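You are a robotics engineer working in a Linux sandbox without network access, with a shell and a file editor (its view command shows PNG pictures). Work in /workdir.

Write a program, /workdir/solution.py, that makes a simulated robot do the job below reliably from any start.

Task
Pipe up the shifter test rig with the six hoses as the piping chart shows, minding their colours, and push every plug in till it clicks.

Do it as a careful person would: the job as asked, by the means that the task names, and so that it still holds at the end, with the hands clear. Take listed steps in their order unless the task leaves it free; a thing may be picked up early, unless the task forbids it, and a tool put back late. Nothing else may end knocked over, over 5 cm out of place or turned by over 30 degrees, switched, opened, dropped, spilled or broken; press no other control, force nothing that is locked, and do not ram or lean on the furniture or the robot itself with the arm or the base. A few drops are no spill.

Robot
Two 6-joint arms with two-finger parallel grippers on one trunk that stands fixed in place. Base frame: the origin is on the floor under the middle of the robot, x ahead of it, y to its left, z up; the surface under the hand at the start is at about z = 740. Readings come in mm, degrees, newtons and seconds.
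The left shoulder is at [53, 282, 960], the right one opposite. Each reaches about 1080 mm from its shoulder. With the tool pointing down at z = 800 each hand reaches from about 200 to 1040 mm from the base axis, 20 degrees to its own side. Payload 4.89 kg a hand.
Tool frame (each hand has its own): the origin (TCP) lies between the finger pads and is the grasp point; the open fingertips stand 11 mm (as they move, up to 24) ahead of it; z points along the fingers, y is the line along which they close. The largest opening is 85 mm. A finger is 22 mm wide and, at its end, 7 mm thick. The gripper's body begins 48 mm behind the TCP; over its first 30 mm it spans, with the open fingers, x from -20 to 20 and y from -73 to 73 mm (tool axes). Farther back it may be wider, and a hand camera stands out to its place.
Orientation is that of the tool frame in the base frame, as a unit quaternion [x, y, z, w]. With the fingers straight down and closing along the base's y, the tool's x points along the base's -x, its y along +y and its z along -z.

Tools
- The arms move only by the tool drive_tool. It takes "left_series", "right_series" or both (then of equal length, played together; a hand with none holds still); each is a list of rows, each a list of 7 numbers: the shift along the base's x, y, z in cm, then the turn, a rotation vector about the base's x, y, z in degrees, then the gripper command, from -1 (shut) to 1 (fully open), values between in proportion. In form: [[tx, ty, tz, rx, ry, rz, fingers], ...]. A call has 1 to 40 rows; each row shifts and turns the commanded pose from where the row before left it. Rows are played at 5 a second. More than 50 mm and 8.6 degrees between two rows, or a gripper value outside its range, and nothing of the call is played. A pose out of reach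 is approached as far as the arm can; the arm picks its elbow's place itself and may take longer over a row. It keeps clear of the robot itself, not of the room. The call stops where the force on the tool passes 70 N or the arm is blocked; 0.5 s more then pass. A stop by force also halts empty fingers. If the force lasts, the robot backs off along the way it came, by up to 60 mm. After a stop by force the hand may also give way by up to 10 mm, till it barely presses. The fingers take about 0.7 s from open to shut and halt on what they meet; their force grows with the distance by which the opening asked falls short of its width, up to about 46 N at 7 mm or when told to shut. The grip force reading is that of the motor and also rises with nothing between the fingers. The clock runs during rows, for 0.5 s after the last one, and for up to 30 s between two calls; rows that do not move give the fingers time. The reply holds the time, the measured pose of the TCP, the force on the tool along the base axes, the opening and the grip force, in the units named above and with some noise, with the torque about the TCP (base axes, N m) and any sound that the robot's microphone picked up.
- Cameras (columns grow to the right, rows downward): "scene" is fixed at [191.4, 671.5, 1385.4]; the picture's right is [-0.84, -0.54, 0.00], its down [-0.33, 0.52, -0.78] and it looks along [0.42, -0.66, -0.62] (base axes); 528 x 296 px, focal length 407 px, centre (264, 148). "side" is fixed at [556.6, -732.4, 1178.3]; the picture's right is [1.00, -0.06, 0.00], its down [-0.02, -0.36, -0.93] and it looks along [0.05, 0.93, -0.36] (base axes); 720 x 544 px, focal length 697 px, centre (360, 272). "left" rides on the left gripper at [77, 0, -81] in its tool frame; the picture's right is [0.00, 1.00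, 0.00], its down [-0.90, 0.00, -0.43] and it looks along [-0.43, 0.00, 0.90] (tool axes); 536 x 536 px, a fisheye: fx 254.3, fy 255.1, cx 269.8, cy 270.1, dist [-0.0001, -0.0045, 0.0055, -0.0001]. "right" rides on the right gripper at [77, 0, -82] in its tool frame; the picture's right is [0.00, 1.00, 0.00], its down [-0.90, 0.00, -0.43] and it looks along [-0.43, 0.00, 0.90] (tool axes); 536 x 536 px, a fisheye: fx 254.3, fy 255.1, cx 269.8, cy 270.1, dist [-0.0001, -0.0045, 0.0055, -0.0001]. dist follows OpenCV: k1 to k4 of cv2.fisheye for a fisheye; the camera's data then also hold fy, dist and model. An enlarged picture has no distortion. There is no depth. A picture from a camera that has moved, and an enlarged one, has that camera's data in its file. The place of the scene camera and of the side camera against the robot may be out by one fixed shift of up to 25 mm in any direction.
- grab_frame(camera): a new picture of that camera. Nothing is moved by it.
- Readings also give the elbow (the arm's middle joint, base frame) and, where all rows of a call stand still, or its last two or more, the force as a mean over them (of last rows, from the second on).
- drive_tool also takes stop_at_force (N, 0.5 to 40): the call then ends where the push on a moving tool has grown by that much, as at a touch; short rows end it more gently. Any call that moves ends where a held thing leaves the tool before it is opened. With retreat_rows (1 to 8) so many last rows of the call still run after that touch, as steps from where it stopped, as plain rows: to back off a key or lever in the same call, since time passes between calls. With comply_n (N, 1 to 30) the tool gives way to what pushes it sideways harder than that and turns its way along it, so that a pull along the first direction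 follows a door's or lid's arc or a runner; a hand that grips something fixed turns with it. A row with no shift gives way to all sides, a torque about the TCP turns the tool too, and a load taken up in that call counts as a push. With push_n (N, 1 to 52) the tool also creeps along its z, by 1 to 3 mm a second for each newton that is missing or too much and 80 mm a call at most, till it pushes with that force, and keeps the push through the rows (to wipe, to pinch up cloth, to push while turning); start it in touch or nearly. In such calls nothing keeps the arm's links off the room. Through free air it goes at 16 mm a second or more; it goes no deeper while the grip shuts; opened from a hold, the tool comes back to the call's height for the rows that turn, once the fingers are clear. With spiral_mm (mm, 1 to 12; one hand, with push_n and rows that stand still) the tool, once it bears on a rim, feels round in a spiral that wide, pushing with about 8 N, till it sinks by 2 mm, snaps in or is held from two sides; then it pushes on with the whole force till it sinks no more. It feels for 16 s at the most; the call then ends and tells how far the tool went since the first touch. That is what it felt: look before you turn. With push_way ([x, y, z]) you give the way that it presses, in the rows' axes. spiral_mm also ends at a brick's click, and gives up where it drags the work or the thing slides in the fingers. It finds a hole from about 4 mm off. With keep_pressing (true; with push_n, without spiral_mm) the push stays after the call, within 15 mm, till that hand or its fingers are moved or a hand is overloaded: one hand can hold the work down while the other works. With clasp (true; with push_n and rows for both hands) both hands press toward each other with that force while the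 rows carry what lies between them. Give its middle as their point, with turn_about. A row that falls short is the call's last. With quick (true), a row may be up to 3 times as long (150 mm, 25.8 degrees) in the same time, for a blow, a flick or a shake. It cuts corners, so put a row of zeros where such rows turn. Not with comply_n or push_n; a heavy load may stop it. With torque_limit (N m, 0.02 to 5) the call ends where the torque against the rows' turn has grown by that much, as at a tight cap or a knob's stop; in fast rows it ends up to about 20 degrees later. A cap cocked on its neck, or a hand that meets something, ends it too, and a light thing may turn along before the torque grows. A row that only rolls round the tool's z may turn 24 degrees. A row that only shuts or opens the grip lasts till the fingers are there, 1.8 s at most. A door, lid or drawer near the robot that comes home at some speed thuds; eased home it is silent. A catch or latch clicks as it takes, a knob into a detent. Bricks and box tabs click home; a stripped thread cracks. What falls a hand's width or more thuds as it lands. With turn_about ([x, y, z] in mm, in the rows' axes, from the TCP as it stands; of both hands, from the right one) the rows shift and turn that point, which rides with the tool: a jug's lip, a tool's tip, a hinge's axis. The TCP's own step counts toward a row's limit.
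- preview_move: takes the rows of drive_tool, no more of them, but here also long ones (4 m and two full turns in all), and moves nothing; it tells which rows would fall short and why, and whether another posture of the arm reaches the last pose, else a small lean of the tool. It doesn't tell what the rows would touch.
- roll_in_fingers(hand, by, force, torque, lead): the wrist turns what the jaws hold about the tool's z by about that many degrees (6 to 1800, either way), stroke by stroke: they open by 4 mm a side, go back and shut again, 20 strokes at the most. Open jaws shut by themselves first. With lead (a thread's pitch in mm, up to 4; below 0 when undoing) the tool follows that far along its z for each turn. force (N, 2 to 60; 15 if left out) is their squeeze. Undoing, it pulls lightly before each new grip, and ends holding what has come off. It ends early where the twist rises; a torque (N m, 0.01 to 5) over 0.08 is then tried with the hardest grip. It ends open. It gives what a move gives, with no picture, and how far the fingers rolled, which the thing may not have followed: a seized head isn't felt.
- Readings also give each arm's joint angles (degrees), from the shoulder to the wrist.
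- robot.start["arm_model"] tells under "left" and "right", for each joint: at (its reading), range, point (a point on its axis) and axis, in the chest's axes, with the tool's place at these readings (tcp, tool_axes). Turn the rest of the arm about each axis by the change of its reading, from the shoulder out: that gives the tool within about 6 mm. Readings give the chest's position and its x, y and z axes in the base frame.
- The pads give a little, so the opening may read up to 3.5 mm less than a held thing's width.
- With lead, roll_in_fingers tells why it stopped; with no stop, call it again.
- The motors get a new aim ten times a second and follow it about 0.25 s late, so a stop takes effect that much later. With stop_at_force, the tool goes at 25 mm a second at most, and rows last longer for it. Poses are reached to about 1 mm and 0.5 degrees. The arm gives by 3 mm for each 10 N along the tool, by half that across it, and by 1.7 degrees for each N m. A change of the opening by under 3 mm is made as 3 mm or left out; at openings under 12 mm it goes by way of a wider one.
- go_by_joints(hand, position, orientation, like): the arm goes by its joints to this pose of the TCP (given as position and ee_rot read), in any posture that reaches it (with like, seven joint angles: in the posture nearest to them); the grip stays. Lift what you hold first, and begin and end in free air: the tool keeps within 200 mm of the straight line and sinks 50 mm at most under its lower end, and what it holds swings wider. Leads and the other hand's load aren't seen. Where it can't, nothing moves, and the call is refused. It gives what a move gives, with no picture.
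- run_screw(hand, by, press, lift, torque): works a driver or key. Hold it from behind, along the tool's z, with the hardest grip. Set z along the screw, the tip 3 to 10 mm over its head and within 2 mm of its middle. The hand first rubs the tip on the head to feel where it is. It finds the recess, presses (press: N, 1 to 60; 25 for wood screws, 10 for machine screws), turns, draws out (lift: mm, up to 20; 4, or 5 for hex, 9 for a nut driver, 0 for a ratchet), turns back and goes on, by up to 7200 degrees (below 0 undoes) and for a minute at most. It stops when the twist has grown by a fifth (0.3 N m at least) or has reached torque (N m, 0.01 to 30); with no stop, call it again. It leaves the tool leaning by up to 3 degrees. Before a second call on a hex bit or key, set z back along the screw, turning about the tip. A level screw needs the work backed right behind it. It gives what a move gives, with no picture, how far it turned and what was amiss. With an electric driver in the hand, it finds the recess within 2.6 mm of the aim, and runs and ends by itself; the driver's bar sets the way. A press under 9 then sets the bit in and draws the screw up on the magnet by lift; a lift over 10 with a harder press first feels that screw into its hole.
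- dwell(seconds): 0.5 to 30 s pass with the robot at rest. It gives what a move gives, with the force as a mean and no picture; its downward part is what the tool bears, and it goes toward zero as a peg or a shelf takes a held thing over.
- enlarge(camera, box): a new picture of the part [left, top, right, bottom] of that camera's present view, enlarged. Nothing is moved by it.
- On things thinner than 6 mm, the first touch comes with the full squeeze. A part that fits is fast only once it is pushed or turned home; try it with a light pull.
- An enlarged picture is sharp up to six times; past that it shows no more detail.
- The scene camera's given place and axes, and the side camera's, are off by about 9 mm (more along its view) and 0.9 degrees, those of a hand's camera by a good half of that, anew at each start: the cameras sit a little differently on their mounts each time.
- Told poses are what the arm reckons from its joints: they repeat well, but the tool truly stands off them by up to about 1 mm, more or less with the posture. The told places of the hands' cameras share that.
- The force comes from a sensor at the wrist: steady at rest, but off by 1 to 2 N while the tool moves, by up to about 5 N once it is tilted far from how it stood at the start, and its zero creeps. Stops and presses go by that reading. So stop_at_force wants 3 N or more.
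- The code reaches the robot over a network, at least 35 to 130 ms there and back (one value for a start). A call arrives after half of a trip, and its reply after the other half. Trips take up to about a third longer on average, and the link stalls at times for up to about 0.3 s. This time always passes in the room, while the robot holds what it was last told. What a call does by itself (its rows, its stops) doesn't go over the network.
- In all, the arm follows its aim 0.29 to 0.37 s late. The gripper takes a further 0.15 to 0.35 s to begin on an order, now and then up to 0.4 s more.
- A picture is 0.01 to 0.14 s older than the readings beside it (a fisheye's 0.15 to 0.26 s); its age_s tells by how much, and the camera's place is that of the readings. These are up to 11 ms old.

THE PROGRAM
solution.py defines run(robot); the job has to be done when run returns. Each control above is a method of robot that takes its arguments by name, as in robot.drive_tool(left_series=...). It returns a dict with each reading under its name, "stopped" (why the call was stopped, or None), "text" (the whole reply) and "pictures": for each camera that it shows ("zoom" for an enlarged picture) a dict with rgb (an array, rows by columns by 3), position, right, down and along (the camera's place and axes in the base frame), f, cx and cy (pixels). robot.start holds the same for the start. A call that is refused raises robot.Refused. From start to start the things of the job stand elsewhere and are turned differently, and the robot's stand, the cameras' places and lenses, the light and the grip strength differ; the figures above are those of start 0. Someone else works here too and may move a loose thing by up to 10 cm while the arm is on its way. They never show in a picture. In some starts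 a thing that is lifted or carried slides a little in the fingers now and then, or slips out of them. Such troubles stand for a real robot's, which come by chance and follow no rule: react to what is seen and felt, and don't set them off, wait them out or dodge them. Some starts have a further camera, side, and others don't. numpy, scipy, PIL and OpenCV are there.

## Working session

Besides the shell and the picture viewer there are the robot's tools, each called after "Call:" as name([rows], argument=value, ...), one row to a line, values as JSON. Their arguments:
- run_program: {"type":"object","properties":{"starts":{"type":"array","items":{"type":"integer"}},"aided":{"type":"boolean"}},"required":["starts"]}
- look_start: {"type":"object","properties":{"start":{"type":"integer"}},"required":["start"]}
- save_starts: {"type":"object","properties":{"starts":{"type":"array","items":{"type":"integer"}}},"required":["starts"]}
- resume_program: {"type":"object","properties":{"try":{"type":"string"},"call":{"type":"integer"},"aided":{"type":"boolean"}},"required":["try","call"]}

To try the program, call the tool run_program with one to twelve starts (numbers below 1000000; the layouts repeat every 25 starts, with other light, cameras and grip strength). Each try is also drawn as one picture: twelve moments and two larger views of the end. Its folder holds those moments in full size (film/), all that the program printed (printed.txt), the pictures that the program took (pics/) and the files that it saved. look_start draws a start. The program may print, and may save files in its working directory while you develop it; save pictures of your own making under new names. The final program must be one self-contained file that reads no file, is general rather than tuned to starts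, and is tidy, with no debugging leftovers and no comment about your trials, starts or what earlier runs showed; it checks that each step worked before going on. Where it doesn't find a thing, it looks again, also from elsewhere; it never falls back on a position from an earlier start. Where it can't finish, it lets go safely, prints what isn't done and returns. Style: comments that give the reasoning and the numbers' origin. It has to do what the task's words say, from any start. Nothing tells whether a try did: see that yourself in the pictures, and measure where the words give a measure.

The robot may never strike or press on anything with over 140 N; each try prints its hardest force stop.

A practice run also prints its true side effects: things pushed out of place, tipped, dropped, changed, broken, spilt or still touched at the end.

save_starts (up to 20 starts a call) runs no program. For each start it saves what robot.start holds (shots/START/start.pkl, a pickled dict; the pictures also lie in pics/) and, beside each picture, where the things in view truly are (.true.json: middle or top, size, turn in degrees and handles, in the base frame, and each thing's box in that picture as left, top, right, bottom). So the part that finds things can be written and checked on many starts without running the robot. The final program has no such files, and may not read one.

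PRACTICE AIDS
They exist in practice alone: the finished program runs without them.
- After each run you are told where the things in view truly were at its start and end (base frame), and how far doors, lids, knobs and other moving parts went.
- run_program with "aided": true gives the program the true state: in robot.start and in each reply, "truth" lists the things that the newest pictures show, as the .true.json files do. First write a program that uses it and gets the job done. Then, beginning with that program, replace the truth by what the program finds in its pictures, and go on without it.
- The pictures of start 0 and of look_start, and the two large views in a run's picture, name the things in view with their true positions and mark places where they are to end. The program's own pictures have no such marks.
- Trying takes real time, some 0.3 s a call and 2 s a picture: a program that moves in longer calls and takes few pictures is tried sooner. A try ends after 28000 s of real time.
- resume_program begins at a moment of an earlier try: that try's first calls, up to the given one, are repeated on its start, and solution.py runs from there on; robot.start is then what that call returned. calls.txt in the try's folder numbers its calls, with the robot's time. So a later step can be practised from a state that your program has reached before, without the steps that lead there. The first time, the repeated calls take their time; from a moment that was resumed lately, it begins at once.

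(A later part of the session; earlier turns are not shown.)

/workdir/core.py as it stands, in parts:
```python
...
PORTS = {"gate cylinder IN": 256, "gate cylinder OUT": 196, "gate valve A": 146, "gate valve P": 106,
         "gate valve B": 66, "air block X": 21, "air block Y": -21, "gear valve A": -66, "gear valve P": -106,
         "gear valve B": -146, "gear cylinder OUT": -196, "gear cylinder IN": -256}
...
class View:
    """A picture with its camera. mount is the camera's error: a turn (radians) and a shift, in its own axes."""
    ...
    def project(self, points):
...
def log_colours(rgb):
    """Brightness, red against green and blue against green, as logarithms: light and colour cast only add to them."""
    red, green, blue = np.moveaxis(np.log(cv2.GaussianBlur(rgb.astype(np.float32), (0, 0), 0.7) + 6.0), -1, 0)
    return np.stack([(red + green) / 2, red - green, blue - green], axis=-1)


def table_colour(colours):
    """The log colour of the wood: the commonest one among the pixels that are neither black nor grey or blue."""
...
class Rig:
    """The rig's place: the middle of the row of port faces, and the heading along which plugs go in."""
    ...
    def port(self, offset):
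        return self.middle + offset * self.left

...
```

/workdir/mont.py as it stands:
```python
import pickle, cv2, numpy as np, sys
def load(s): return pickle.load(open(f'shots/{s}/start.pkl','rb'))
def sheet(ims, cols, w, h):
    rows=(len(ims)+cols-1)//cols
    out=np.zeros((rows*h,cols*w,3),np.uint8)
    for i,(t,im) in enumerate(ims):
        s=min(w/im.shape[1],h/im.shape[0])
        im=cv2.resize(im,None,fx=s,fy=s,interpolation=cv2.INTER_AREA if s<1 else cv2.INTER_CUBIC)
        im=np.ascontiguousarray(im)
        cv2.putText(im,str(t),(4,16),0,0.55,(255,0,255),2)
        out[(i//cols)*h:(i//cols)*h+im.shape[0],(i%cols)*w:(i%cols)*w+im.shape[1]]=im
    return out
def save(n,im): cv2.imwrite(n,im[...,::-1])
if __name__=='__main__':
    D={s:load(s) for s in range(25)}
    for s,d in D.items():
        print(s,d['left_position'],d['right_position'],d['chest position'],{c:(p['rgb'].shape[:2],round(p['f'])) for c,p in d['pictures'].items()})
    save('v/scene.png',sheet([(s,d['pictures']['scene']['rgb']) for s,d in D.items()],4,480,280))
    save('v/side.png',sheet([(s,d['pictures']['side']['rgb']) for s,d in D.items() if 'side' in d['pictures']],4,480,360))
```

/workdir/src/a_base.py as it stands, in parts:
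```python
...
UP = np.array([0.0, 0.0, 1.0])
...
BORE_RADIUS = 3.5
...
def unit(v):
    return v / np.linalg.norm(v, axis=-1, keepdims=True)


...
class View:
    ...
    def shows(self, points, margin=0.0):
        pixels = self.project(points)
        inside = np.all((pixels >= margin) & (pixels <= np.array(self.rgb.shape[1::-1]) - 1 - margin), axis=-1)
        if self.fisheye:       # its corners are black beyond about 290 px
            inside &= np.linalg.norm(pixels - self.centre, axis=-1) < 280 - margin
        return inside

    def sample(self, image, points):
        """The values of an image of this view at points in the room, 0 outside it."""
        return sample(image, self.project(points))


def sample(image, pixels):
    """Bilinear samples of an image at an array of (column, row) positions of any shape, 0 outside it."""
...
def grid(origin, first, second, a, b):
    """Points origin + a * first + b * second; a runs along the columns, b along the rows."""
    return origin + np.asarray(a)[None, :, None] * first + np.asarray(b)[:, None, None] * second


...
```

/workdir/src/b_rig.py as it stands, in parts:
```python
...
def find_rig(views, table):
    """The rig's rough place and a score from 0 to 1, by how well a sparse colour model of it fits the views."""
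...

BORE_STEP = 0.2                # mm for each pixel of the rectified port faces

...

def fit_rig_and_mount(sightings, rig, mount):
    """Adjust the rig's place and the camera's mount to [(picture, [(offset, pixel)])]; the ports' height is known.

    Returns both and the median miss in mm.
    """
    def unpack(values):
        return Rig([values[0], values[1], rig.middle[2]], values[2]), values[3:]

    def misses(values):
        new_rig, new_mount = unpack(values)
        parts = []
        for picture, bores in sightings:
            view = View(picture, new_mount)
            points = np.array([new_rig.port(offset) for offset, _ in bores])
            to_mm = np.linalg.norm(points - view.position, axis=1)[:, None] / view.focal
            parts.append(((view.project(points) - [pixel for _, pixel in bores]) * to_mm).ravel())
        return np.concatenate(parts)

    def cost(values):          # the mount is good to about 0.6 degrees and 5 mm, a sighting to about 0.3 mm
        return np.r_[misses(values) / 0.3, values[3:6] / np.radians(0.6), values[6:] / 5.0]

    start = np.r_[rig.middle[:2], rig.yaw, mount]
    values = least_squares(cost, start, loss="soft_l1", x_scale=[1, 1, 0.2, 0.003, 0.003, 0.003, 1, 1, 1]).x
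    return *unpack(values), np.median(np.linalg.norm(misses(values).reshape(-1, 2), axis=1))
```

Call:
run_program(starts=[0,14,19,23,12,15], aided=true)

```text
start 0: the program ran to its end; ended at 75 s after 65 calls; force stops 0; side effects: none; picture: runs/008_start0/film.png
truly, at the start (base frame, mm): blue hose middle [599.0, 148.0, 743.0]; blue hose plug middle [699.0, 136.0, 747.0], turned -112.0 degrees; blue hose plug middle [680.0, 88.0, 747.0], turned -112.0 degrees; blue hose middle [491.0, -109.0, 743.0]; blue hose plug middle [587.0, -80.0, 747.0], turned -88.0 degrees; blue hose plug middle [589.0, -131.0, 747.0], turned -88.0 degrees; red hose middle [512.0, 240.0, 743.0]; red hose plug middle [611.0, 261.0, 747.0], turned -93.0 degrees; red hose plug middle [608.0, 209.0, 747.0], turned -93.0 degrees; red hose middle [626.0, -25.0, 743.0]; red hose plug middle [709.0, 31.0, 747.0], turned -71.0 degrees; red hose plug middle [726.0, -18.0, 747.0], turned -71.0 degrees; yellow hose middle [589.0, 390.0, 743.0]; yellow hose plug middle [687.0, 365.0, 747.0], turned -119.0 degrees; yellow hose plug middle [661.0, 320.0, 747.0], turned -119.0 degrees; yellow hose middle [603.0, -200.0, 743.0]
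truly, at the end (base frame, mm): blue hose middle [599.0, 148.0, 743.0]; blue hose plug middle [699.0, 136.0, 747.0], turned -112.0 degrees; blue hose plug middle [680.0, 88.0, 747.0], turned -112.0 degrees; blue hose middle [491.0, -109.0, 743.0]; blue hose plug middle [587.0, -80.0, 747.0], turned -88.0 degrees; blue hose plug middle [589.0, -131.0, 747.0], turned -88.0 degrees; red hose middle [512.0, 240.0, 743.0]; red hose plug middle [611.0, 261.0, 747.0], turned -93.0 degrees; red hose plug middle [608.0, 209.0, 747.0], turned -93.0 degrees; red hose middle [626.0, -25.0, 743.0]; red hose plug middle [709.0, 31.0, 747.0], turned -71.0 degrees; red hose plug middle [726.0, -18.0, 747.0], turned -71.0 degrees; yellow hose middle [589.0, 390.0, 743.0]; yellow hose plug middle [687.0, 365.0, 747.0], turned -119.0 degrees; yellow hose plug middle [661.0, 320.0, 747.0], turned -119.0 degrees; yellow hose middle [603.0, -200.0, 743.0]
left touch [364.  199.8 763.9] [-0.29  0.77  0.44]
left 0 6 [738.3  49.5 783.9] -0.47 [-0.12 -0.08 -0.1 ] [ 0.   1.8 -1.4] 0.06 [-0.1 -0.1  0. ]
left 1 6 [734.8  47.8 783.9] -0.45 [-0.09 -0.12 -0.1 ] [-1.6 -0.3 -4. ] 0.06 [-0.1 -0.4  0.1]
left 2 5 [736.2  47.9 783.9] -0.03 [-0.07  0.25 -0.37] [-3.3  0.2 -3.6] 0.07 [ 0.1 -0.3  0.1]
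left 3 4 [736.4  47.9 783.9] 0.1 [-0.06  0.31 -0.45] [-3.6  0.2 -3.6] 0.07 [-0.1 -0.7  0.1]
left 4 5 [736.5  47.9 783.9] 0.11 [-0.07  0.32 -0.47] [-3.6  0.2 -3.6] 0.05 [-0.2 -0.3  0.1]
right touch [ 363.9 -199.4  763.8] [ 0.46 -0.02  0.36]
right 0 6 [731.7  45.3 783.8] -0.06 [-0.04  0.01  0.01] [ 0.   0.6 -0.5] 0.04 [-0.6 -0.1 -0.6]
right 1 5 [734.1  47.5 783.8] -0.03 [-0.15  0.07 -0.02] [2.  1.7 1.3] 0.05 [-0.7 -0.5 -0.3]
right 2 6 [734.2  47.6 783.8] -0.09 [-0.15  0.06  0.02] [2.1 1.6 1.5] 0.07 [ 0.3 -0.9 -0.1]
right 3 4 [734.1  47.7 783.8] -0.09 [-0.14  0.15  0.03] [1.7 1.6 1.5] 0.11 [-0.2  0.3 -0.2]
right 4 5 [734.1  47.7 783.8] -0.07 [-0.14  0.22  0.03] [1.4 1.6 1.5] 0.13 [-0.7 -0.2 -0.3]

start 14: the program ran to its end; ended at 79 s after 65 calls; force stops 0; side effects: none; picture: runs/008_start14/film.png
truly, at the start (base frame, mm): blue hose middle [514.0, 25.0, 743.0]; blue hose plug middle [607.0, 64.0, 747.0], turned -82.0 degrees; blue hose plug middle [614.0, 13.0, 747.0], turned -82.0 degrees; blue hose middle [512.0, -154.0, 743.0]; blue hose plug middle [610.0, -137.0, 747.0], turned -94.0 degrees; blue hose plug middle [609.0, -174.0, 747.0], turned -88.0 degrees; red hose middle [563.0, 181.0, 743.0]; red hose plug middle [665.0, 177.0, 747.0], turned -107.0 degrees; red hose plug middle [648.0, 128.0, 747.0], turned -107.0 degrees; red hose middle [577.0, -89.0, 743.0]; red hose plug middle [666.0, -41.0, 747.0], turned -76.0 degrees; red hose plug middle [678.0, -91.0, 747.0], turned -76.0 degrees; yellow hose middle [548.0, 262.0, 743.0]; yellow hose plug middle [646.0, 278.0, 747.0], turned -96.0 degrees; yellow hose plug middle [644.0, 226.0, 747.0], turned -97.0 degrees; yellow hose middle [556.0, -226.0, 743.0]
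truly, at the end (base frame, mm): blue hose middle [514.0, 25.0, 743.0]; blue hose plug middle [607.0, 64.0, 747.0], turned -82.0 degrees; blue hose plug middle [614.0, 13.0, 747.0], turned -82.0 degrees; blue hose middle [512.0, -154.0, 743.0]; blue hose plug middle [610.0, -137.0, 747.0], turned -94.0 degrees; blue hose plug middle [609.0, -174.0, 747.0], turned -88.0 degrees; red hose middle [563.0, 181.0, 743.0]; red hose plug middle [665.0, 177.0, 747.0], turned -107.0 degrees; red hose plug middle [648.0, 128.0, 747.0], turned -107.0 degrees; red hose middle [577.0, -89.0, 743.0]; red hose plug middle [666.0, -41.0, 747.0], turned -76.0 degrees; red hose plug middle [678.0, -91.0, 747.0], turned -76.0 degrees; yellow hose middle [548.0, 262.0, 743.0]; yellow hose plug middle [646.0, 278.0, 747.0], turned -96.0 degrees; yellow hose plug middle [644.0, 226.0, 747.0], turned -97.0 degrees; yellow hose middle [556.0, -226.0, 743.0]
left touch [363.8 200.6 763.9] [-0.02  0.02  0.2 ]
left 0 6 [737.5   3.2 783.9] 0.59 [-0.12 -0.12 -0.15] [ 0.   1.7 -1.4] 0.06 [ 0.1 -0.  -0.2]
left 1 6 [736.1  -1.3 783.9] 0.42 [ 0.54 -0.35 -0.06] [-3.3  4.2 -2.1] 0.07 [ 0.1 -0.4  0. ]
left 2 5 [734.6  -1.2 783.9] -0.02 [ 0.57 -0.74  0.22] [-1.3  4.  -2.5] 0.06 [ 0.1 -0.5  0.1]
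left 3 4 [734.8  -1.1 783.9] 0.11 [ 0.59 -0.63  0.15] [-1.7  4.1 -2.5] 0.09 [-0.1 -0.6  0. ]
left 4 5 [734.7  -1.1 783.9] 0.07 [ 0.61 -0.62  0.18] [-1.8  4.2 -2.5] 0.12 [ 0.1 -1.   0.1]
right touch [ 363.4 -200.   764. ] [ 0.35 -0.51  0.59]
right 0 6 [733.6  -1.7 784. ] 0.33 [-0.05 -0.23 -0.29] [-0.   0.7 -0.6] 0.06 [ 0.1  0.9 -0.9]
right 1 6 [732.8  -2.4 784. ] 0.38 [ 0.3  -0.34 -0.34] [-0.2  1.9 -1.1] 0.05 [-0.5  0.9  0.1]
right 2 6 [732.9  -3.1 784. ] 0.44 [ 0.11 -0.25 -0.39] [-1.3  1.1 -0.9] 0.11 [ 0.4  0.3 -0.2]
right 3 4 [734.   -3.2 784. ] -0.14 [ 0.14 -0.48  0.03] [-0.4  1.2 -0.8] 0.14 [ 0.   0.2 -0.4]
right 4 5 [733.6  -3.3 784. ] 0.08 [ 0.27 -0.41 -0.15] [-0.8  1.8 -0.8] 0.19 [ 0.2 -0.  -0.2]

start 19: the program ran to its end; ended at 75 s after 65 calls; force stops 0; side effects: none; picture: runs/008_start19/film.png
truly, at the start (base frame, mm): blue hose middle [612.0, 94.0, 743.0]; blue hose plug middle [674.0, 174.0, 747.0], turned -53.0 degrees; blue hose plug middle [705.0, 132.0, 747.0], turned -53.0 degrees; blue hose middle [557.0, -61.0, 746.0]; blue hose plug middle [640.0, -112.0, 748.0], turned 64.0 degrees; blue hose plug middle [612.0, -135.0, 749.0], turned 27.0 degrees; red hose middle [494.0, 225.0, 743.0]; red hose plug middle [594.0, 214.0, 747.0], turned -111.0 degrees; red hose plug middle [575.0, 166.0, 747.0], turned -111.0 degrees; red hose middle [542.0, -55.0, 750.0]; red hose plug middle [598.0, 29.0, 749.0], turned -45.0 degrees; red hose plug middle [631.0, -9.0, 749.0], turned -50.0 degrees; yellow hose middle [486.0, 319.0, 743.0]; yellow hose plug middle [587.0, 325.0, 747.0], turned -102.0 degrees; yellow hose plug middle [576.0, 274.0, 747.0], turned -102.0 degrees; yellow hose middle [609.0, -214.0, 743.0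]
truly, at the end (base frame, mm): blue hose middle [612.0, 94.0, 743.0]; blue hose plug middle [674.0, 174.0, 747.0], turned -53.0 degrees; blue hose plug middle [705.0, 132.0, 747.0], turned -53.0 degrees; blue hose middle [557.0, -61.0, 746.0]; blue hose plug middle [640.0, -112.0, 748.0], turned 64.0 degrees; blue hose plug middle [612.0, -135.0, 749.0], turned 27.0 degrees; red hose middle [494.0, 225.0, 743.0]; red hose plug middle [594.0, 214.0, 747.0], turned -111.0 degrees; red hose plug middle [575.0, 166.0, 747.0], turned -111.0 degrees; red hose middle [542.0, -55.0, 750.0]; red hose plug middle [598.0, 29.0, 749.0], turned -45.0 degrees; red hose plug middle [631.0, -9.0, 749.0], turned -50.0 degrees; yellow hose middle [486.0, 319.0, 743.0]; yellow hose plug middle [587.0, 325.0, 747.0], turned -102.0 degrees; yellow hose plug middle [576.0, 274.0, 747.0], turned -102.0 degrees; yellow hose middle [609.0, -214.0, 743.0]
left touch [357.9 200.3 763.7] [-0.16  0.28  0.56]
left 0 6 [730.1  43.2 783.7] -0.27 [ 0.3  -0.03 -0.03] [-0.  -5.8  3.9] 0.04 [ 0.1 -0.2 -0.3]
left 1 7 [733.   45.7 783.7] -0.2 [ 0.21  0.05 -0.09] [ 2.1 -4.5  6.1] 0.11 [-1.4 -0.6  0. ]
left 2 6 [734.2  45.1 783.7] 0.16 [ 0.2   0.33 -0.28] [ 0.2 -4.4  6.2] 0.19 [-1.4 -0.7  0.5]
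left 3 4 [734.1  45.1 783.7] 0.12 [ 0.2   0.25 -0.27] [ 0.5 -4.4  6.3] 0.19 [-0.9 -0.4  0.3]
left 4 5 [733.9  45.1 783.7] 0.03 [ 0.23  0.19 -0.2 ] [ 0.8 -4.3  6.3] 0.17 [-0.7 -0.6  0.5]
right touch [ 357.8 -199.9  763.6] [0.62 0.05 0.84]
right 0 6 [726.7  53.3 783.6] 4.77 [-0.28 -0.83 -2.61] [ 0.   3.5 -2.7] 0.58 [ 0.2 -0.   0.2]
right 1 4 [727.2  49.2 783.6] 2.67 [ 0.4  -1.53 -1.27] [-1.1  4.9 -6.2] 0.94 [ 0.4 -0.1 -0.3]
right 2 6 [727.3  48.6 783.6] 3.4 [ 0.17 -0.87 -1.47] [-5.2  4.6 -3.7] 1.06 [-0.1 -0.3 -0.1]
right 3 4 [731.7  48.8 783.6] 1.45 [ 0.23 -1.33 -0.26] [-3.1  5.4 -6.2] 1.21 [0.1 0.4 0.3]
right 4 4 [734.2  47.6 783.6] 0.25 [-0.39 -1.24  0.16] [-4.7  2.4 -9. ] 0.65 [-0.2  0.  -0.5]

start 23: the program ran to its end; ended at 82 s after 65 calls; force stops 0; side effects: none; picture: runs/008_start23/film.png
truly, at the start (base frame, mm): blue hose middle [602.0, 136.0, 743.0]; blue hose plug middle [701.0, 155.0, 747.0], turned -94.0 degrees; blue hose plug middle [697.0, 103.0, 747.0], turned -94.0 degrees; blue hose middle [657.0, -146.0, 743.0]; blue hose plug middle [744.0, -88.0, 747.0], turned -69.0 degrees; blue hose plug middle [753.0, -140.0, 747.0], turned -69.0 degrees; red hose middle [650.0, 252.0, 743.0]; red hose plug middle [742.0, 292.0, 747.0], turned -82.0 degrees; red hose plug middle [750.0, 241.0, 747.0], turned -82.0 degrees; red hose middle [581.0, 9.0, 743.0]; red hose plug middle [681.0, 18.0, 747.0], turned -100.0 degrees; red hose plug middle [672.0, -34.0, 747.0], turned -100.0 degrees; yellow hose middle [533.0, 326.0, 743.0]; yellow hose plug middle [632.0, 345.0, 747.0], turned -94.0 degrees; yellow hose plug middle [628.0, 293.0, 747.0], turned -94.0 degrees; yellow hose middle [616.0, -249.0, 743.0]
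truly, at the end (base frame, mm): blue hose middle [602.0, 136.0, 743.0]; blue hose plug middle [701.0, 155.0, 747.0], turned -94.0 degrees; blue hose plug middle [697.0, 103.0, 747.0], turned -94.0 degrees; blue hose middle [657.0, -146.0, 743.0]; blue hose plug middle [744.0, -88.0, 747.0], turned -69.0 degrees; blue hose plug middle [753.0, -140.0, 747.0], turned -69.0 degrees; red hose middle [650.0, 252.0, 743.0]; red hose plug middle [742.0, 292.0, 747.0], turned -82.0 degrees; red hose plug middle [750.0, 241.0, 747.0], turned -82.0 degrees; red hose middle [581.0, 9.0, 743.0]; red hose plug middle [681.0, 18.0, 747.0], turned -100.0 degrees; red hose plug middle [672.0, -34.0, 747.0], turned -100.0 degrees; yellow hose middle [533.0, 326.0, 743.0]; yellow hose plug middle [632.0, 345.0, 747.0], turned -94.0 degrees; yellow hose plug middle [628.0, 293.0, 747.0], turned -94.0 degrees; yellow hose middle [616.0, -249.0, 743.0]
left touch [413.6 199.8 763.6] [-0.2  -0.2   1.14]
left 0 6 [777.5  46.5 783.6] 0.38 [ 0.17 -0.07 -0.08] [ 0.  -2.8  2.2] 0.21 [-0.5  0.7  0.1]
left 1 7 [785.8  46.1 783.6] 0.13 [-0.17 -0.07  0.01] [-0.5  1.1 10.2] 0.12 [-0.7  1.1  0. ]
left 2 6 [785.9  45.6 783.6] 0.14 [-0.25 -0.03  0.  ] [-1.2  0.7 10.3] 0.14 [-0.8  0.7  0.1]
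left 3 4 [785.8  45.7 783.6] 0.08 [-0.28 -0.03  0.04] [-1.2  0.6 10.4] 0.14 [-0.8  0.2  0. ]
left 4 5 [785.8  45.6 783.6] 0.06 [-0.28 -0.1   0.04] [-0.9  0.6 10.4] 0.15 [-0.6  0.3  0. ]
right touch [ 414.4 -199.9  763.5] [ 0.11 -0.27  0.43]
right 0 6 [783.1  38.1 783.5] 1.98 [ 0.15 -0.35 -0.47] [ 0.  -2.5  2. ] 0.61 [-0.3  0.3 -0.2]
right 1 4 [781.4  31.3 783.5] 1.08 [ 1.01 -0.45 -0.05] [-6.4 -0.4  0.4] 0.39 [ 0.1 -0.4  0.2]
right 2 5 [779.9  35.4 783.5] 6.25 [ 2.37  5.49 -3.07] [-30.3  12.1  11.5] 0.9 [-0.3  0.1  0.2]
right 3 4 [786.6  35.7 783.5] 3.88 [ 1.84  2.96 -1.65] [-18.5  10.7  11.5] 2.38 [-0.6  0.1 -0.5]
right 4 5 [781.9  34.4 783.5] 5.06 [ 2.67  3.01 -2.87] [-19.3  12.9  12.1] 1.4 [ 0.1  0.7 -0.1]

start 12: the program ran to its end; ended at 81 s after 65 calls; force stops 0; side effects: none; picture: runs/008_start12/film.png
truly, at the start (base frame, mm): blue hose middle [694.0, 20.0, 743.0]; blue hose plug middle [778.0, 76.0, 747.0], turned -72.0 degrees; blue hose plug middle [794.0, 26.0, 747.0], turned -72.0 degrees; blue hose middle [709.0, -151.0, 745.0]; blue hose plug middle [808.0, -166.0, 748.0], turned -109.0 degrees; blue hose plug middle [795.0, -195.0, 747.0], turned -103.0 degrees; red hose middle [596.0, 170.0, 743.0]; red hose plug middle [695.0, 187.0, 747.0], turned -95.0 degrees; red hose plug middle [690.0, 135.0, 747.0], turned -95.0 degrees; red hose middle [739.0, -120.0, 746.0]; red hose plug middle [798.0, -41.0, 748.0], turned -52.0 degrees; red hose plug middle [830.0, -73.0, 748.0], turned -51.0 degrees; yellow hose middle [735.0, 364.0, 743.0]; yellow hose plug middle [829.0, 328.0, 747.0], turned -126.0 degrees; yellow hose plug middle [798.0, 286.0, 747.0], turned -126.0 degrees; yellow hose middle [702.0, -332.0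, 743.0]
truly, at the end (base frame, mm): blue hose middle [694.0, 20.0, 743.0]; blue hose plug middle [778.0, 76.0, 747.0], turned -72.0 degrees; blue hose plug middle [794.0, 26.0, 747.0], turned -72.0 degrees; blue hose middle [709.0, -151.0, 745.0]; blue hose plug middle [808.0, -166.0, 748.0], turned -109.0 degrees; blue hose plug middle [795.0, -195.0, 747.0], turned -103.0 degrees; red hose middle [596.0, 170.0, 743.0]; red hose plug middle [695.0, 187.0, 747.0], turned -95.0 degrees; red hose plug middle [690.0, 135.0, 747.0], turned -95.0 degrees; red hose middle [739.0, -120.0, 746.0]; red hose plug middle [798.0, -41.0, 748.0], turned -52.0 degrees; red hose plug middle [830.0, -73.0, 748.0], turned -51.0 degrees; yellow hose middle [735.0, 364.0, 743.0]; yellow hose plug middle [829.0, 328.0, 747.0], turned -126.0 degrees; yellow hose plug middle [798.0, 286.0, 747.0], turned -126.0 degrees; yellow hose middle [702.0, -332.0, 743.0]
left touch [459.5 200.  764. ] [-0.04 -0.23  0.21]
left 0 6 [826.4  -3.2 784. ] -0.04 [-0.08 -0.08 -0.1 ] [ 0.   1.2 -1. ] 0.04 [ 0.4 -0.1 -0.4]
left 1 6 [833.7  -3.5 784. ] -0.09 [-0.32 -0.14 -0.08] [-0.   4.8  4.8] 0.06 [ 0.1 -0.1 -0.4]
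left 2 6 [834.4  -3.6 784. ] 0.13 [-0.32  0.04 -0.21] [-0.9  5.   5. ] 0.07 [ 0.2  0.1 -0.1]
left 3 4 [834.4  -3.6 784. ] 0.11 [-0.31 -0.02 -0.2 ] [-0.7  5.   5. ] 0.1 [ 0.2  0.5 -0.2]
left 4 5 [834.3  -3.6 784. ] 0.1 [-0.31 -0.04 -0.2 ] [-0.6  5.   5. ] 0.09 [ 0.4 -0.4 -0.2]
right touch [ 460.2 -200.4  763.3] [-0.4   0.96  0.18]
right 0 6 [832.   -2.3 783.3] 0.35 [0.13 0.18 0.22] [-0.  -1.9  1.5] 0.05 [ 0.2  0.2 -0.4]
right 1 6 [834.4  -3.  783.3] 0.15 [0.01 0.18 0.34] [-0.8 -1.1  3.4] 0.06 [-0.2 -0.1 -0.2]
right 2 6 [834.5  -3.3 783.3] 0.17 [-0.06  0.21  0.33] [-1.2 -1.5  3.5] 0.07 [-0.7  0.2 -0. ]
right 3 4 [835.   -3.4 783.3] -0.1 [-0.02  0.08  0.5 ] [-0.7 -1.3  3.5] 0.08 [-0.1  0.4 -0.4]
right 4 5 [834.8  -3.4 783.3] -0.02 [0.01 0.11 0.44] [-0.8 -1.1  3.5] 0.1 [ 0.6  0.4 -0.1]

start 15: the program ran to its end; ended at 81 s after 65 calls; force stops 0; side effects: none; picture: runs/008_start15/film.png
truly, at the start (base frame, mm): blue hose middle [602.0, 87.0, 743.0]; blue hose plug middle [701.0, 105.0, 747.0], turned -95.0 degrees; blue hose plug middle [696.0, 53.0, 747.0], turned -95.0 degrees; blue hose middle [547.0, -137.0, 743.0]; blue hose plug middle [645.0, -144.0, 747.0], turned -109.0 degrees; blue hose plug middle [635.0, -189.0, 747.0], turned -108.0 degrees; red hose middle [583.0, 238.0, 751.0]; red hose plug middle [680.0, 213.0, 747.0], turned -121.0 degrees; red hose plug middle [653.0, 169.0, 747.0], turned -121.0 degrees; red hose middle [551.0, -94.0, 746.0]; red hose plug middle [637.0, -51.0, 747.0], turned -77.0 degrees; red hose plug middle [648.0, -76.0, 748.0], turned -67.0 degrees; yellow hose middle [506.0, 210.0, 743.0]; yellow hose plug middle [572.0, 285.0, 747.0], turned -56.0 degrees; yellow hose plug middle [601.0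, 242.0, 747.0], turned -56.0 degrees; yellow hose middle [506.0, -248.0, 743.0]
truly, at the end (base frame, mm): blue hose middle [602.0, 87.0, 743.0]; blue hose plug middle [701.0, 105.0, 747.0], turned -95.0 degrees; blue hose plug middle [696.0, 53.0, 747.0], turned -95.0 degrees; blue hose middle [547.0, -137.0, 743.0]; blue hose plug middle [645.0, -144.0, 747.0], turned -109.0 degrees; blue hose plug middle [635.0, -189.0, 747.0], turned -108.0 degrees; red hose middle [583.0, 238.0, 751.0]; red hose plug middle [680.0, 213.0, 747.0], turned -121.0 degrees; red hose plug middle [653.0, 169.0, 747.0], turned -121.0 degrees; red hose middle [551.0, -94.0, 746.0]; red hose plug middle [637.0, -51.0, 747.0], turned -77.0 degrees; red hose plug middle [648.0, -76.0, 748.0], turned -67.0 degrees; yellow hose middle [506.0, 210.0, 743.0]; yellow hose plug middle [572.0, 285.0, 747.0], turned -56.0 degrees; yellow hose plug middle [601.0, 242.0, 747.0], turned -56.0 degrees; yellow hose middle [506.0, -248.0, 743.0]
left touch [361.6 199.  763.6] [-0.89  0.24  1.  ]
left 0 6 [730.   -5.6 783.6] -0.1 [ 0.08 -0.27 -0.35] [ 0.  -1.2  1. ] 0.07 [ 0.4 -0.2 -0.1]
left 1 6 [734.   -3.5 783.6] -0.05 [ 0.02 -0.23 -0.39] [1.9 0.9 4. ] 0.06 [-0.  -0.2 -0. ]
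left 2 6 [734.6  -3.4 783.6] 0.15 [ 0.04 -0.06 -0.52] [1.2 1.2 4.3] 0.08 [ 0.2 -0.2  0.4]
left 3 4 [734.   -3.4 783.6] -0.16 [-0.01 -0.22 -0.31] [1.8 1.  4.3] 0.11 [ 0.7 -0.2  0.5]
left 4 5 [733.8  -3.5 783.6] -0.28 [ 0.03 -0.39 -0.26] [2.5 1.1 4.2] 0.19 [0.3 0.4 0.5]
right touch [ 361.6 -199.9  763.9] [ 0.22 -0.12  0.36]
right 0 6 [736.1  -4.2 783.9] -0.05 [0.12 0.09 0.1 ] [ 0.  -1.7  1.4] 0.06 [-0.   0.1 -0. ]
right 1 6 [734.   -1.5 783.9] 0.41 [ 0.28  0.03 -0.18] [ 3.1 -1.7  0.3] 0.11 [-0.5 -0.2  0.1]
right 2 6 [734.4  -2.3 783.9] 0.4 [-0.    0.09 -0.21] [ 2.  -2.9  0.5] 0.11 [-1.1 -0.4 -0. ]
right 3 4 [734.9  -2.3 783.9] 0.15 [ 0.02  0.01 -0.03] [ 2.3 -2.8  0.5] 0.1 [-1.5  0.1  0.2]
right 4 5 [734.9  -2.3 783.9] 0.18 [ 0.04  0.02 -0.05] [ 2.3 -2.7  0.4] 0.1 [-1.6  0.4 -0. ]
```

```bash
cd /workdir; for d in $(ls -d runs/* | tail -6); do echo $d; grep -E "touch| [234] [0-9]+ \[" $d/printed.txt | grep -v " [23] [0-9]* \["; done
```

```text
runs/008_start0
left touch [364.  199.8 763.9] [-0.29  0.77  0.44]
left 4 5 [736.5  47.9 783.9] 0.11 [-0.07  0.32 -0.47] [-3.6  0.2 -3.6] 0.05 [-0.2 -0.3  0.1]
right touch [ 363.9 -199.4  763.8] [ 0.46 -0.02  0.36]
right 4 5 [734.1  47.7 783.8] -0.07 [-0.14  0.22  0.03] [1.4 1.6 1.5] 0.13 [-0.7 -0.2 -0.3]
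runs/008_start12
left touch [459.5 200.  764. ] [-0.04 -0.23  0.21]
left 4 5 [834.3  -3.6 784. ] 0.1 [-0.31 -0.04 -0.2 ] [-0.6  5.   5. ] 0.09 [ 0.4 -0.4 -0.2]
right touch [ 460.2 -200.4  763.3] [-0.4   0.96  0.18]
right 4 5 [834.8  -3.4 783.3] -0.02 [0.01 0.11 0.44] [-0.8 -1.1  3.5] 0.1 [ 0.6  0.4 -0.1]
runs/008_start14
left touch [363.8 200.6 763.9] [-0.02  0.02  0.2 ]
left 4 5 [734.7  -1.1 783.9] 0.07 [ 0.61 -0.62  0.18] [-1.8  4.2 -2.5] 0.12 [ 0.1 -1.   0.1]
right touch [ 363.4 -200.   764. ] [ 0.35 -0.51  0.59]
right 4 5 [733.6  -3.3 784. ] 0.08 [ 0.27 -0.41 -0.15] [-0.8  1.8 -0.8] 0.19 [ 0.2 -0.  -0.2]
runs/008_start15
left touch [361.6 199.  763.6] [-0.89  0.24  1.  ]
left 4 5 [733.8  -3.5 783.6] -0.28 [ 0.03 -0.39 -0.26] [2.5 1.1 4.2] 0.19 [0.3 0.4 0.5]
right touch [ 361.6 -199.9  763.9] [ 0.22 -0.12  0.36]
right 4 5 [734.9  -2.3 783.9] 0.18 [ 0.04  0.02 -0.05] [ 2.3 -2.7  0.4] 0.1 [-1.6  0.4 -0. ]
runs/008_start19
left touch [357.9 200.3 763.7] [-0.16  0.28  0.56]
left 4 5 [733.9  45.1 783.7] 0.03 [ 0.23  0.19 -0.2 ] [ 0.8 -4.3  6.3] 0.17 [-0.7 -0.6  0.5]
right touch [ 357.8 -199.9  763.6] [0.62 0.05 0.84]
right 4 4 [734.2  47.6 783.6] 0.25 [-0.39 -1.24  0.16] [-4.7  2.4 -9. ] 0.65 [-0.2  0.  -0.5]
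runs/008_start23
left touch [413.6 199.8 763.6] [-0.2  -0.2   1.14]
left 4 5 [785.8  45.6 783.6] 0.06 [-0.28 -0.1   0.04] [-0.9  0.6 10.4] 0.15 [-0.6  0.3  0. ]
right touch [ 414.4 -199.9  763.5] [ 0.11 -0.27  0.43]
right 4 5 [781.9  34.4 783.5] 5.06 [ 2.67  3.01 -2.87] [-19.3  12.9  12.1] 1.4 [ 0.1  0.7 -0.1]
```

```bash
cd /workdir; cat > t3.py <<'E'
from mont import *
from core import *
ims=[]
for s in (19,23):
    d=pickle.load(open(f'runs/008_start{s}/data.pkl','rb'))
    rig=Rig(*d['left']['rig'])
    for pic,b in d['right']['sight'][:3]:
        im=pic['rgb'].copy(); v=View(pic)
        for o,px in b: cv2.circle(im,tuple(int(round(a)) for a in px),3,(0,255,0),1)
        for o in PORTS.values(): cv2.circle(im,tuple(int(round(a)) for a in v.project(rig.port(o))),2,(255,0,255),-1)
        ims.append((s,im[130:430]))
    print(d['right']['sight'][0][0]['position'])
save('v/a.png',sheet(ims,3,536,300))
for s in range(25):
    d=load(s); o=[]
    for h in('left','right'):
        p=d['pictures'][h]; R=Rotation.from_quat(d[h+'_ee_rot']).as_matrix()
        o.append(np.round(R.T@(p['position']-d[h+'_position']),1))
    if max(np.linalg.norm(a-[77,0,-81]) for a in o)>3: print(s,o)
E
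python3 t3.py
```

```text
[516.1 -55.  965.4]
[570.4 -63.2 964.6]
1 [array([ 76. ,  -0.9, -81. ]), array([ 73.4,   0.5, -74.9])]
```

View /workdir/v/a.png

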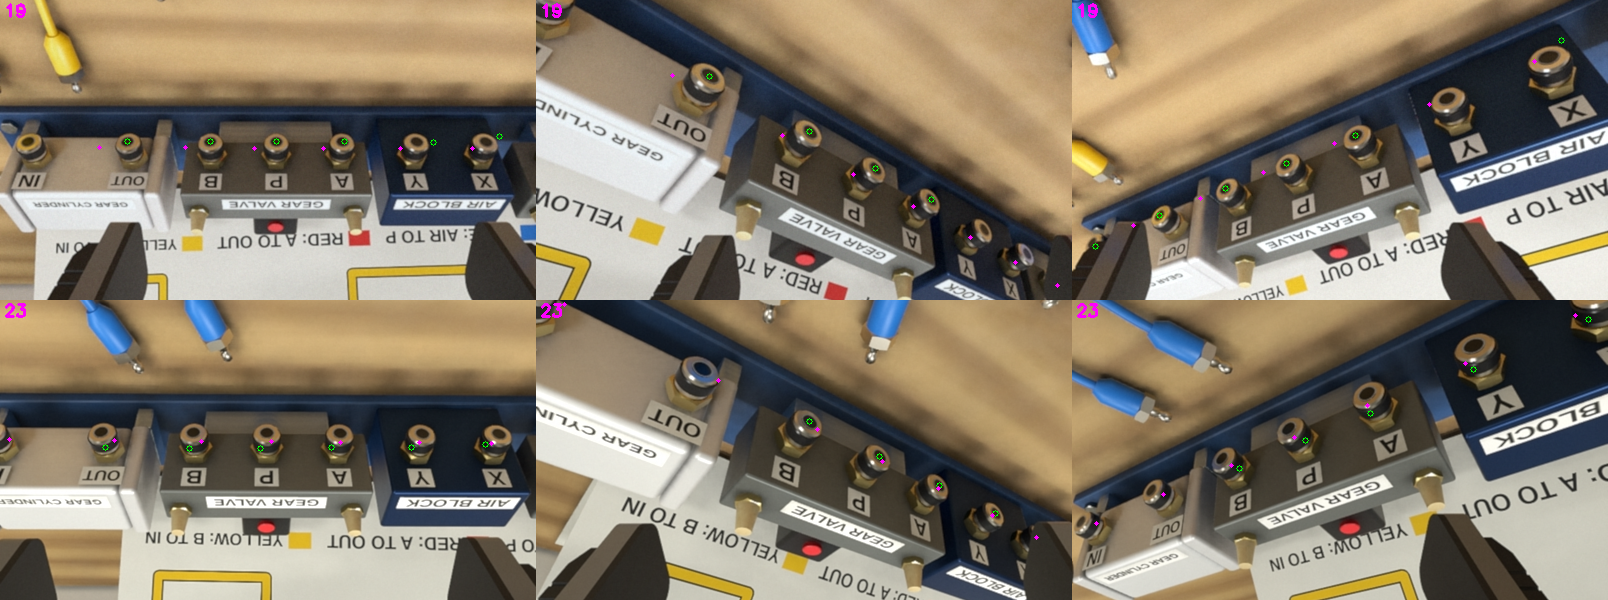

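```bash
cd /workdir; python3 - <<'E'
s=open('src/b_rig.py').read()
a=s.index('BORE_STEP =');b=s.index('def fit_rig_and_mount')
s=s[:a]+'''def bore_spots(view, rig, low, high, reach):
    """Rows of (offset, height over the row of ports, contrast) of what looks like a dark bore in a bright ring.

    The picture is rectified onto the plane of the ports' faces, from offset low to high and reach beyond. The
    ring has to be bright in every quarter, which the black sleeve under a port's rim is not.
    """
    step = 0.25
    across, upward = np.meshgrid(*[np.arange(-6.0, 6.01, step)] * 2)
    radius, quarter = np.hypot(across, upward), np.floor(np.arctan2(upward, across) / (np.pi / 2) + 0.5) % 4
    offsets, heights = np.arange(low - reach - 7, high + reach + 7, step), np.arange(-reach - 7, reach + 7, step)
    face = view.sample(view.rgb, grid(rig.middle, rig.left, UP, offsets, heights)).max(axis=-1)
    face = np.log(face.astype(np.float32) + 15.0)

    def mean_over(area):
        return cv2.filter2D(face, -1, (area / area.sum()).astype(np.float32))

    ring = (radius > BORE_RADIUS + 0.2) & (radius < 5.6)
    quarters = np.array([mean_over(ring & (quarter == k)) for k in range(4)])
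    bore = mean_over(radius < BORE_RADIUS - 0.1)
    contrast, weakest = quarters.mean(axis=0) - bore, quarters.min(axis=0) - bore
    rows, columns = np.nonzero((contrast == ndimage.maximum_filter(contrast, 13)) & (weakest > 0.08) & (contrast > 0.25))
    return np.column_stack([offsets[columns], heights[rows], (contrast + weakest)[rows, columns] / 2])


def find_bores(view, rig, reach):
    """[(port's offset, pixel)] of the bores in a view, each within reach of its expected place.

    Two spots taken for two ports fix a shift, scale and slope; the pairing that puts most ports on spots wins.
    """
    offsets = np.array([o for o in PORTS.values() if view.shows(rig.port(o), -20.0)
                        and unit(rig.port(o) - view.position) @ rig.inward > 0.35], float)
    if len(offsets) < 3:
        return []
    spots = bore_spots(view, rig, offsets.min(), offsets.max(), reach)
    spots = spots[np.argsort(-spots[:, 2])[:40]]
    places = spots[:, 0] + 1j * spots[:, 1]
    pairs = [(o, p) for o in offsets for p in places if abs(p - o) < reach]
    best, found = 0.0, []
    for first, first_place in pairs:
        for second, second_place in pairs:
            factor = (second_place - first_place) / (second - first) if second > first + 60 else 0.0
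            if abs(factor - 1) > 0.12:
                continue
            miss = abs((first_place + (offsets - first) * factor)[:, None] - places)
            nearest, hit = miss.argmin(axis=1), miss.min(axis=1) < 2.0
            score = np.minimum(spots[nearest[hit], 2], 0.7).sum()
            if hit.sum() >= 3 and score > best:
                best, found = score, list(zip(offsets[hit], spots[nearest[hit]]))
    return [(offset, view.project(rig.port(spot[0]) + spot[1] * UP)) for offset, spot in found]


'''+s[b:]
s=s.replace("values[6:] / 5.0]","values[6:] / 7.0]").replace("0.6 degrees and 5 mm","0.6 degrees and 7 mm")
open('src/b_rig.py','w').write(s)
E
cat src/a_base.py src/b_rig.py > core.py; cat > t4.py <<'E'
from mont import *
from core import *
import time
for s in (0,14,19,23,12,15):
    d=pickle.load(open(f'runs/008_start{s}/data.pkl','rb')); st=load(s)
    rig0,_=find_rig([View(st['pictures'][h]) for h in('left','right')],740.)
    for h in('left','right'):
        rig=Rig([*rig0.middle[:2],d[h]['table']+44],rig0.yaw); m=np.zeros(6); S=[]; t=time.time()
        for pic,_ in d[h]['sight']:
            b=find_bores(View(pic,m),rig,35)
            if b: S.append((pic,b)); rig,m,miss=fit_rig_and_mount(S,rig,m)
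        n0=[len(b) for p,b in S]
        S=[(pic,find_bores(View(pic,m),rig,4)) for pic,_ in d[h]['sight']]; S=[a for a in S if a[1]]
        rig,m,miss=fit_rig_and_mount(S,rig,m)
        print(s,h[0],n0,[len(b) for p,b in S],np.round(rig.middle,1),round(rig.yaw,2),np.round(np.degrees(m[:3]),2),np.round(m[3:],1),round(miss,2),round(time.time()-t,1))
        d[h]['mount']=m; d[h]['rig']=(rig.middle,rig.yaw)
    pickle.dump(d,open(f'v/data{s}.pkl','wb'))
E
python3 t4.py
```

```text
0 l [7, 6, 5, 4, 5] [7, 6, 5, 4, 5] [736.4  47.8 783.9] 0.05 [-0.1   0.32 -0.43] [-3.7  0.1 -3.6] 0.02 1.0
0 r [7, 5, 6, 4, 5] [7, 5, 6, 4, 5] [734.1  47.7 783.8] -0.08 [-0.11  0.15  0.04] [1.7 1.8 1.6] 0.08 0.9
14 l [7, 6, 5, 4, 5] [7, 6, 5, 4, 5] [734.7  -1.1 783.9] 0.12 [ 0.56 -0.59  0.13] [-1.9  3.9 -2.6] 0.05 1.0
14 r [6, 5, 6, 4, 5] [6, 5, 6, 4, 5] [733.7  -3.3 784. ] 0.02 [ 0.27 -0.39 -0.12] [-0.9  1.9 -0.8] 0.21 0.9
19 l [7, 6, 6, 4, 5] [7, 6, 6, 4, 5] [733.8  45.1 783.7] 0.03 [ 0.23  0.18 -0.23] [ 0.9 -4.3  6.3] 0.19 1.0
19 r [7, 7, 6, 4, 5] [7, 7, 6, 4, 5] [735.   47.3 783.6] -0.01 [-0.41 -0.47  0.06] [ -8.    2.2 -11.2] 0.06 1.0
23 l [6, 6, 6, 4, 5] [6, 6, 6, 4, 5] [785.7  45.5 783.6] 0.04 [-0.3  -0.11  0.07] [-1.   0.5 10.4] 0.17 1.0
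23 r [6, 5, 6, 4, 5] [6, 5, 6, 4, 5] [784.3  47.2 783.5] -0.07 [-0.39  0.06  0.27] [ 3.8  1.4 13.5] 0.21 0.9
12 l [7, 6, 5, 4, 5] [7, 6, 5, 4, 5] [834.5  -3.7 784. ] 0.13 [-0.31 -0.04 -0.2 ] [-0.6  5.   5. ] 0.05 1.0
12 r [7, 6, 6, 4, 5] [7, 6, 6, 4, 5] [835.   -3.5 783.3] -0.08 [0.04 0.07 0.46] [-0.8 -1.   3.6] 0.07 1.0
15 l [7, 6, 6, 4, 5] [7, 6, 6, 4, 5] [733.6  -3.5 783.6] -0.32 [ 0.   -0.41 -0.25] [2.6 0.9 4.1] 0.19 1.0
15 r [7, 5, 6, 4, 5] [7, 5, 6, 4, 5] [735.   -2.3 783.9] 0.15 [-0.03  0.03 -0.01] [ 2.3 -2.9  0.3] 0.05 1.0
```

```bash
cd /workdir; cat > t5.py <<'E'
from mont import *
from core import *
ims=[]
for s,h in ((14,'right'),(19,'right'),(23,'left'),(15,'left')):
    d=pickle.load(open(f'v/data{s}.pkl','rb'))[h]
    v=View(d['tiles'][2 if h=='right' else 3],d['mount']); ims.append((s,v.rgb))
    v2=View(d['plugs'][-1][1][0]); ims.append((s,v2.rgb))
    H=np.zeros((400,400,3),np.uint8)
    for pic in d['tiles']+[p for t,V in d['plugs'] for p in V]:
        c=log_colours(pic['rgb']); t=table_colour(c); c=(c-t).reshape(-1,3); col=pic['rgb'].reshape(-1,3)
        x=np.clip((c[:,1]*100+150).astype(int),0,399); y=np.clip((-c[:,2]*100+200).astype(int),0,399)
        k=c[:,0]>-1.2
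        H[y[k],x[k]]=col[k]
    for k in range(0,400,50): cv2.line(H,(k,0),(k,399),(60,60,60));cv2.line(H,(0,k),(399,k),(60,60,60))
    cv2.circle(H,(150,200),3,(255,255,255)); ims.append((np.round(t,2),H))
save('v/a.png',sheet([ims[i] for i in (0,3,6,9,1,4,7,10,2,5,8,11)],4,400,400))
E
python3 t5.py
```

```text
(no output)
```

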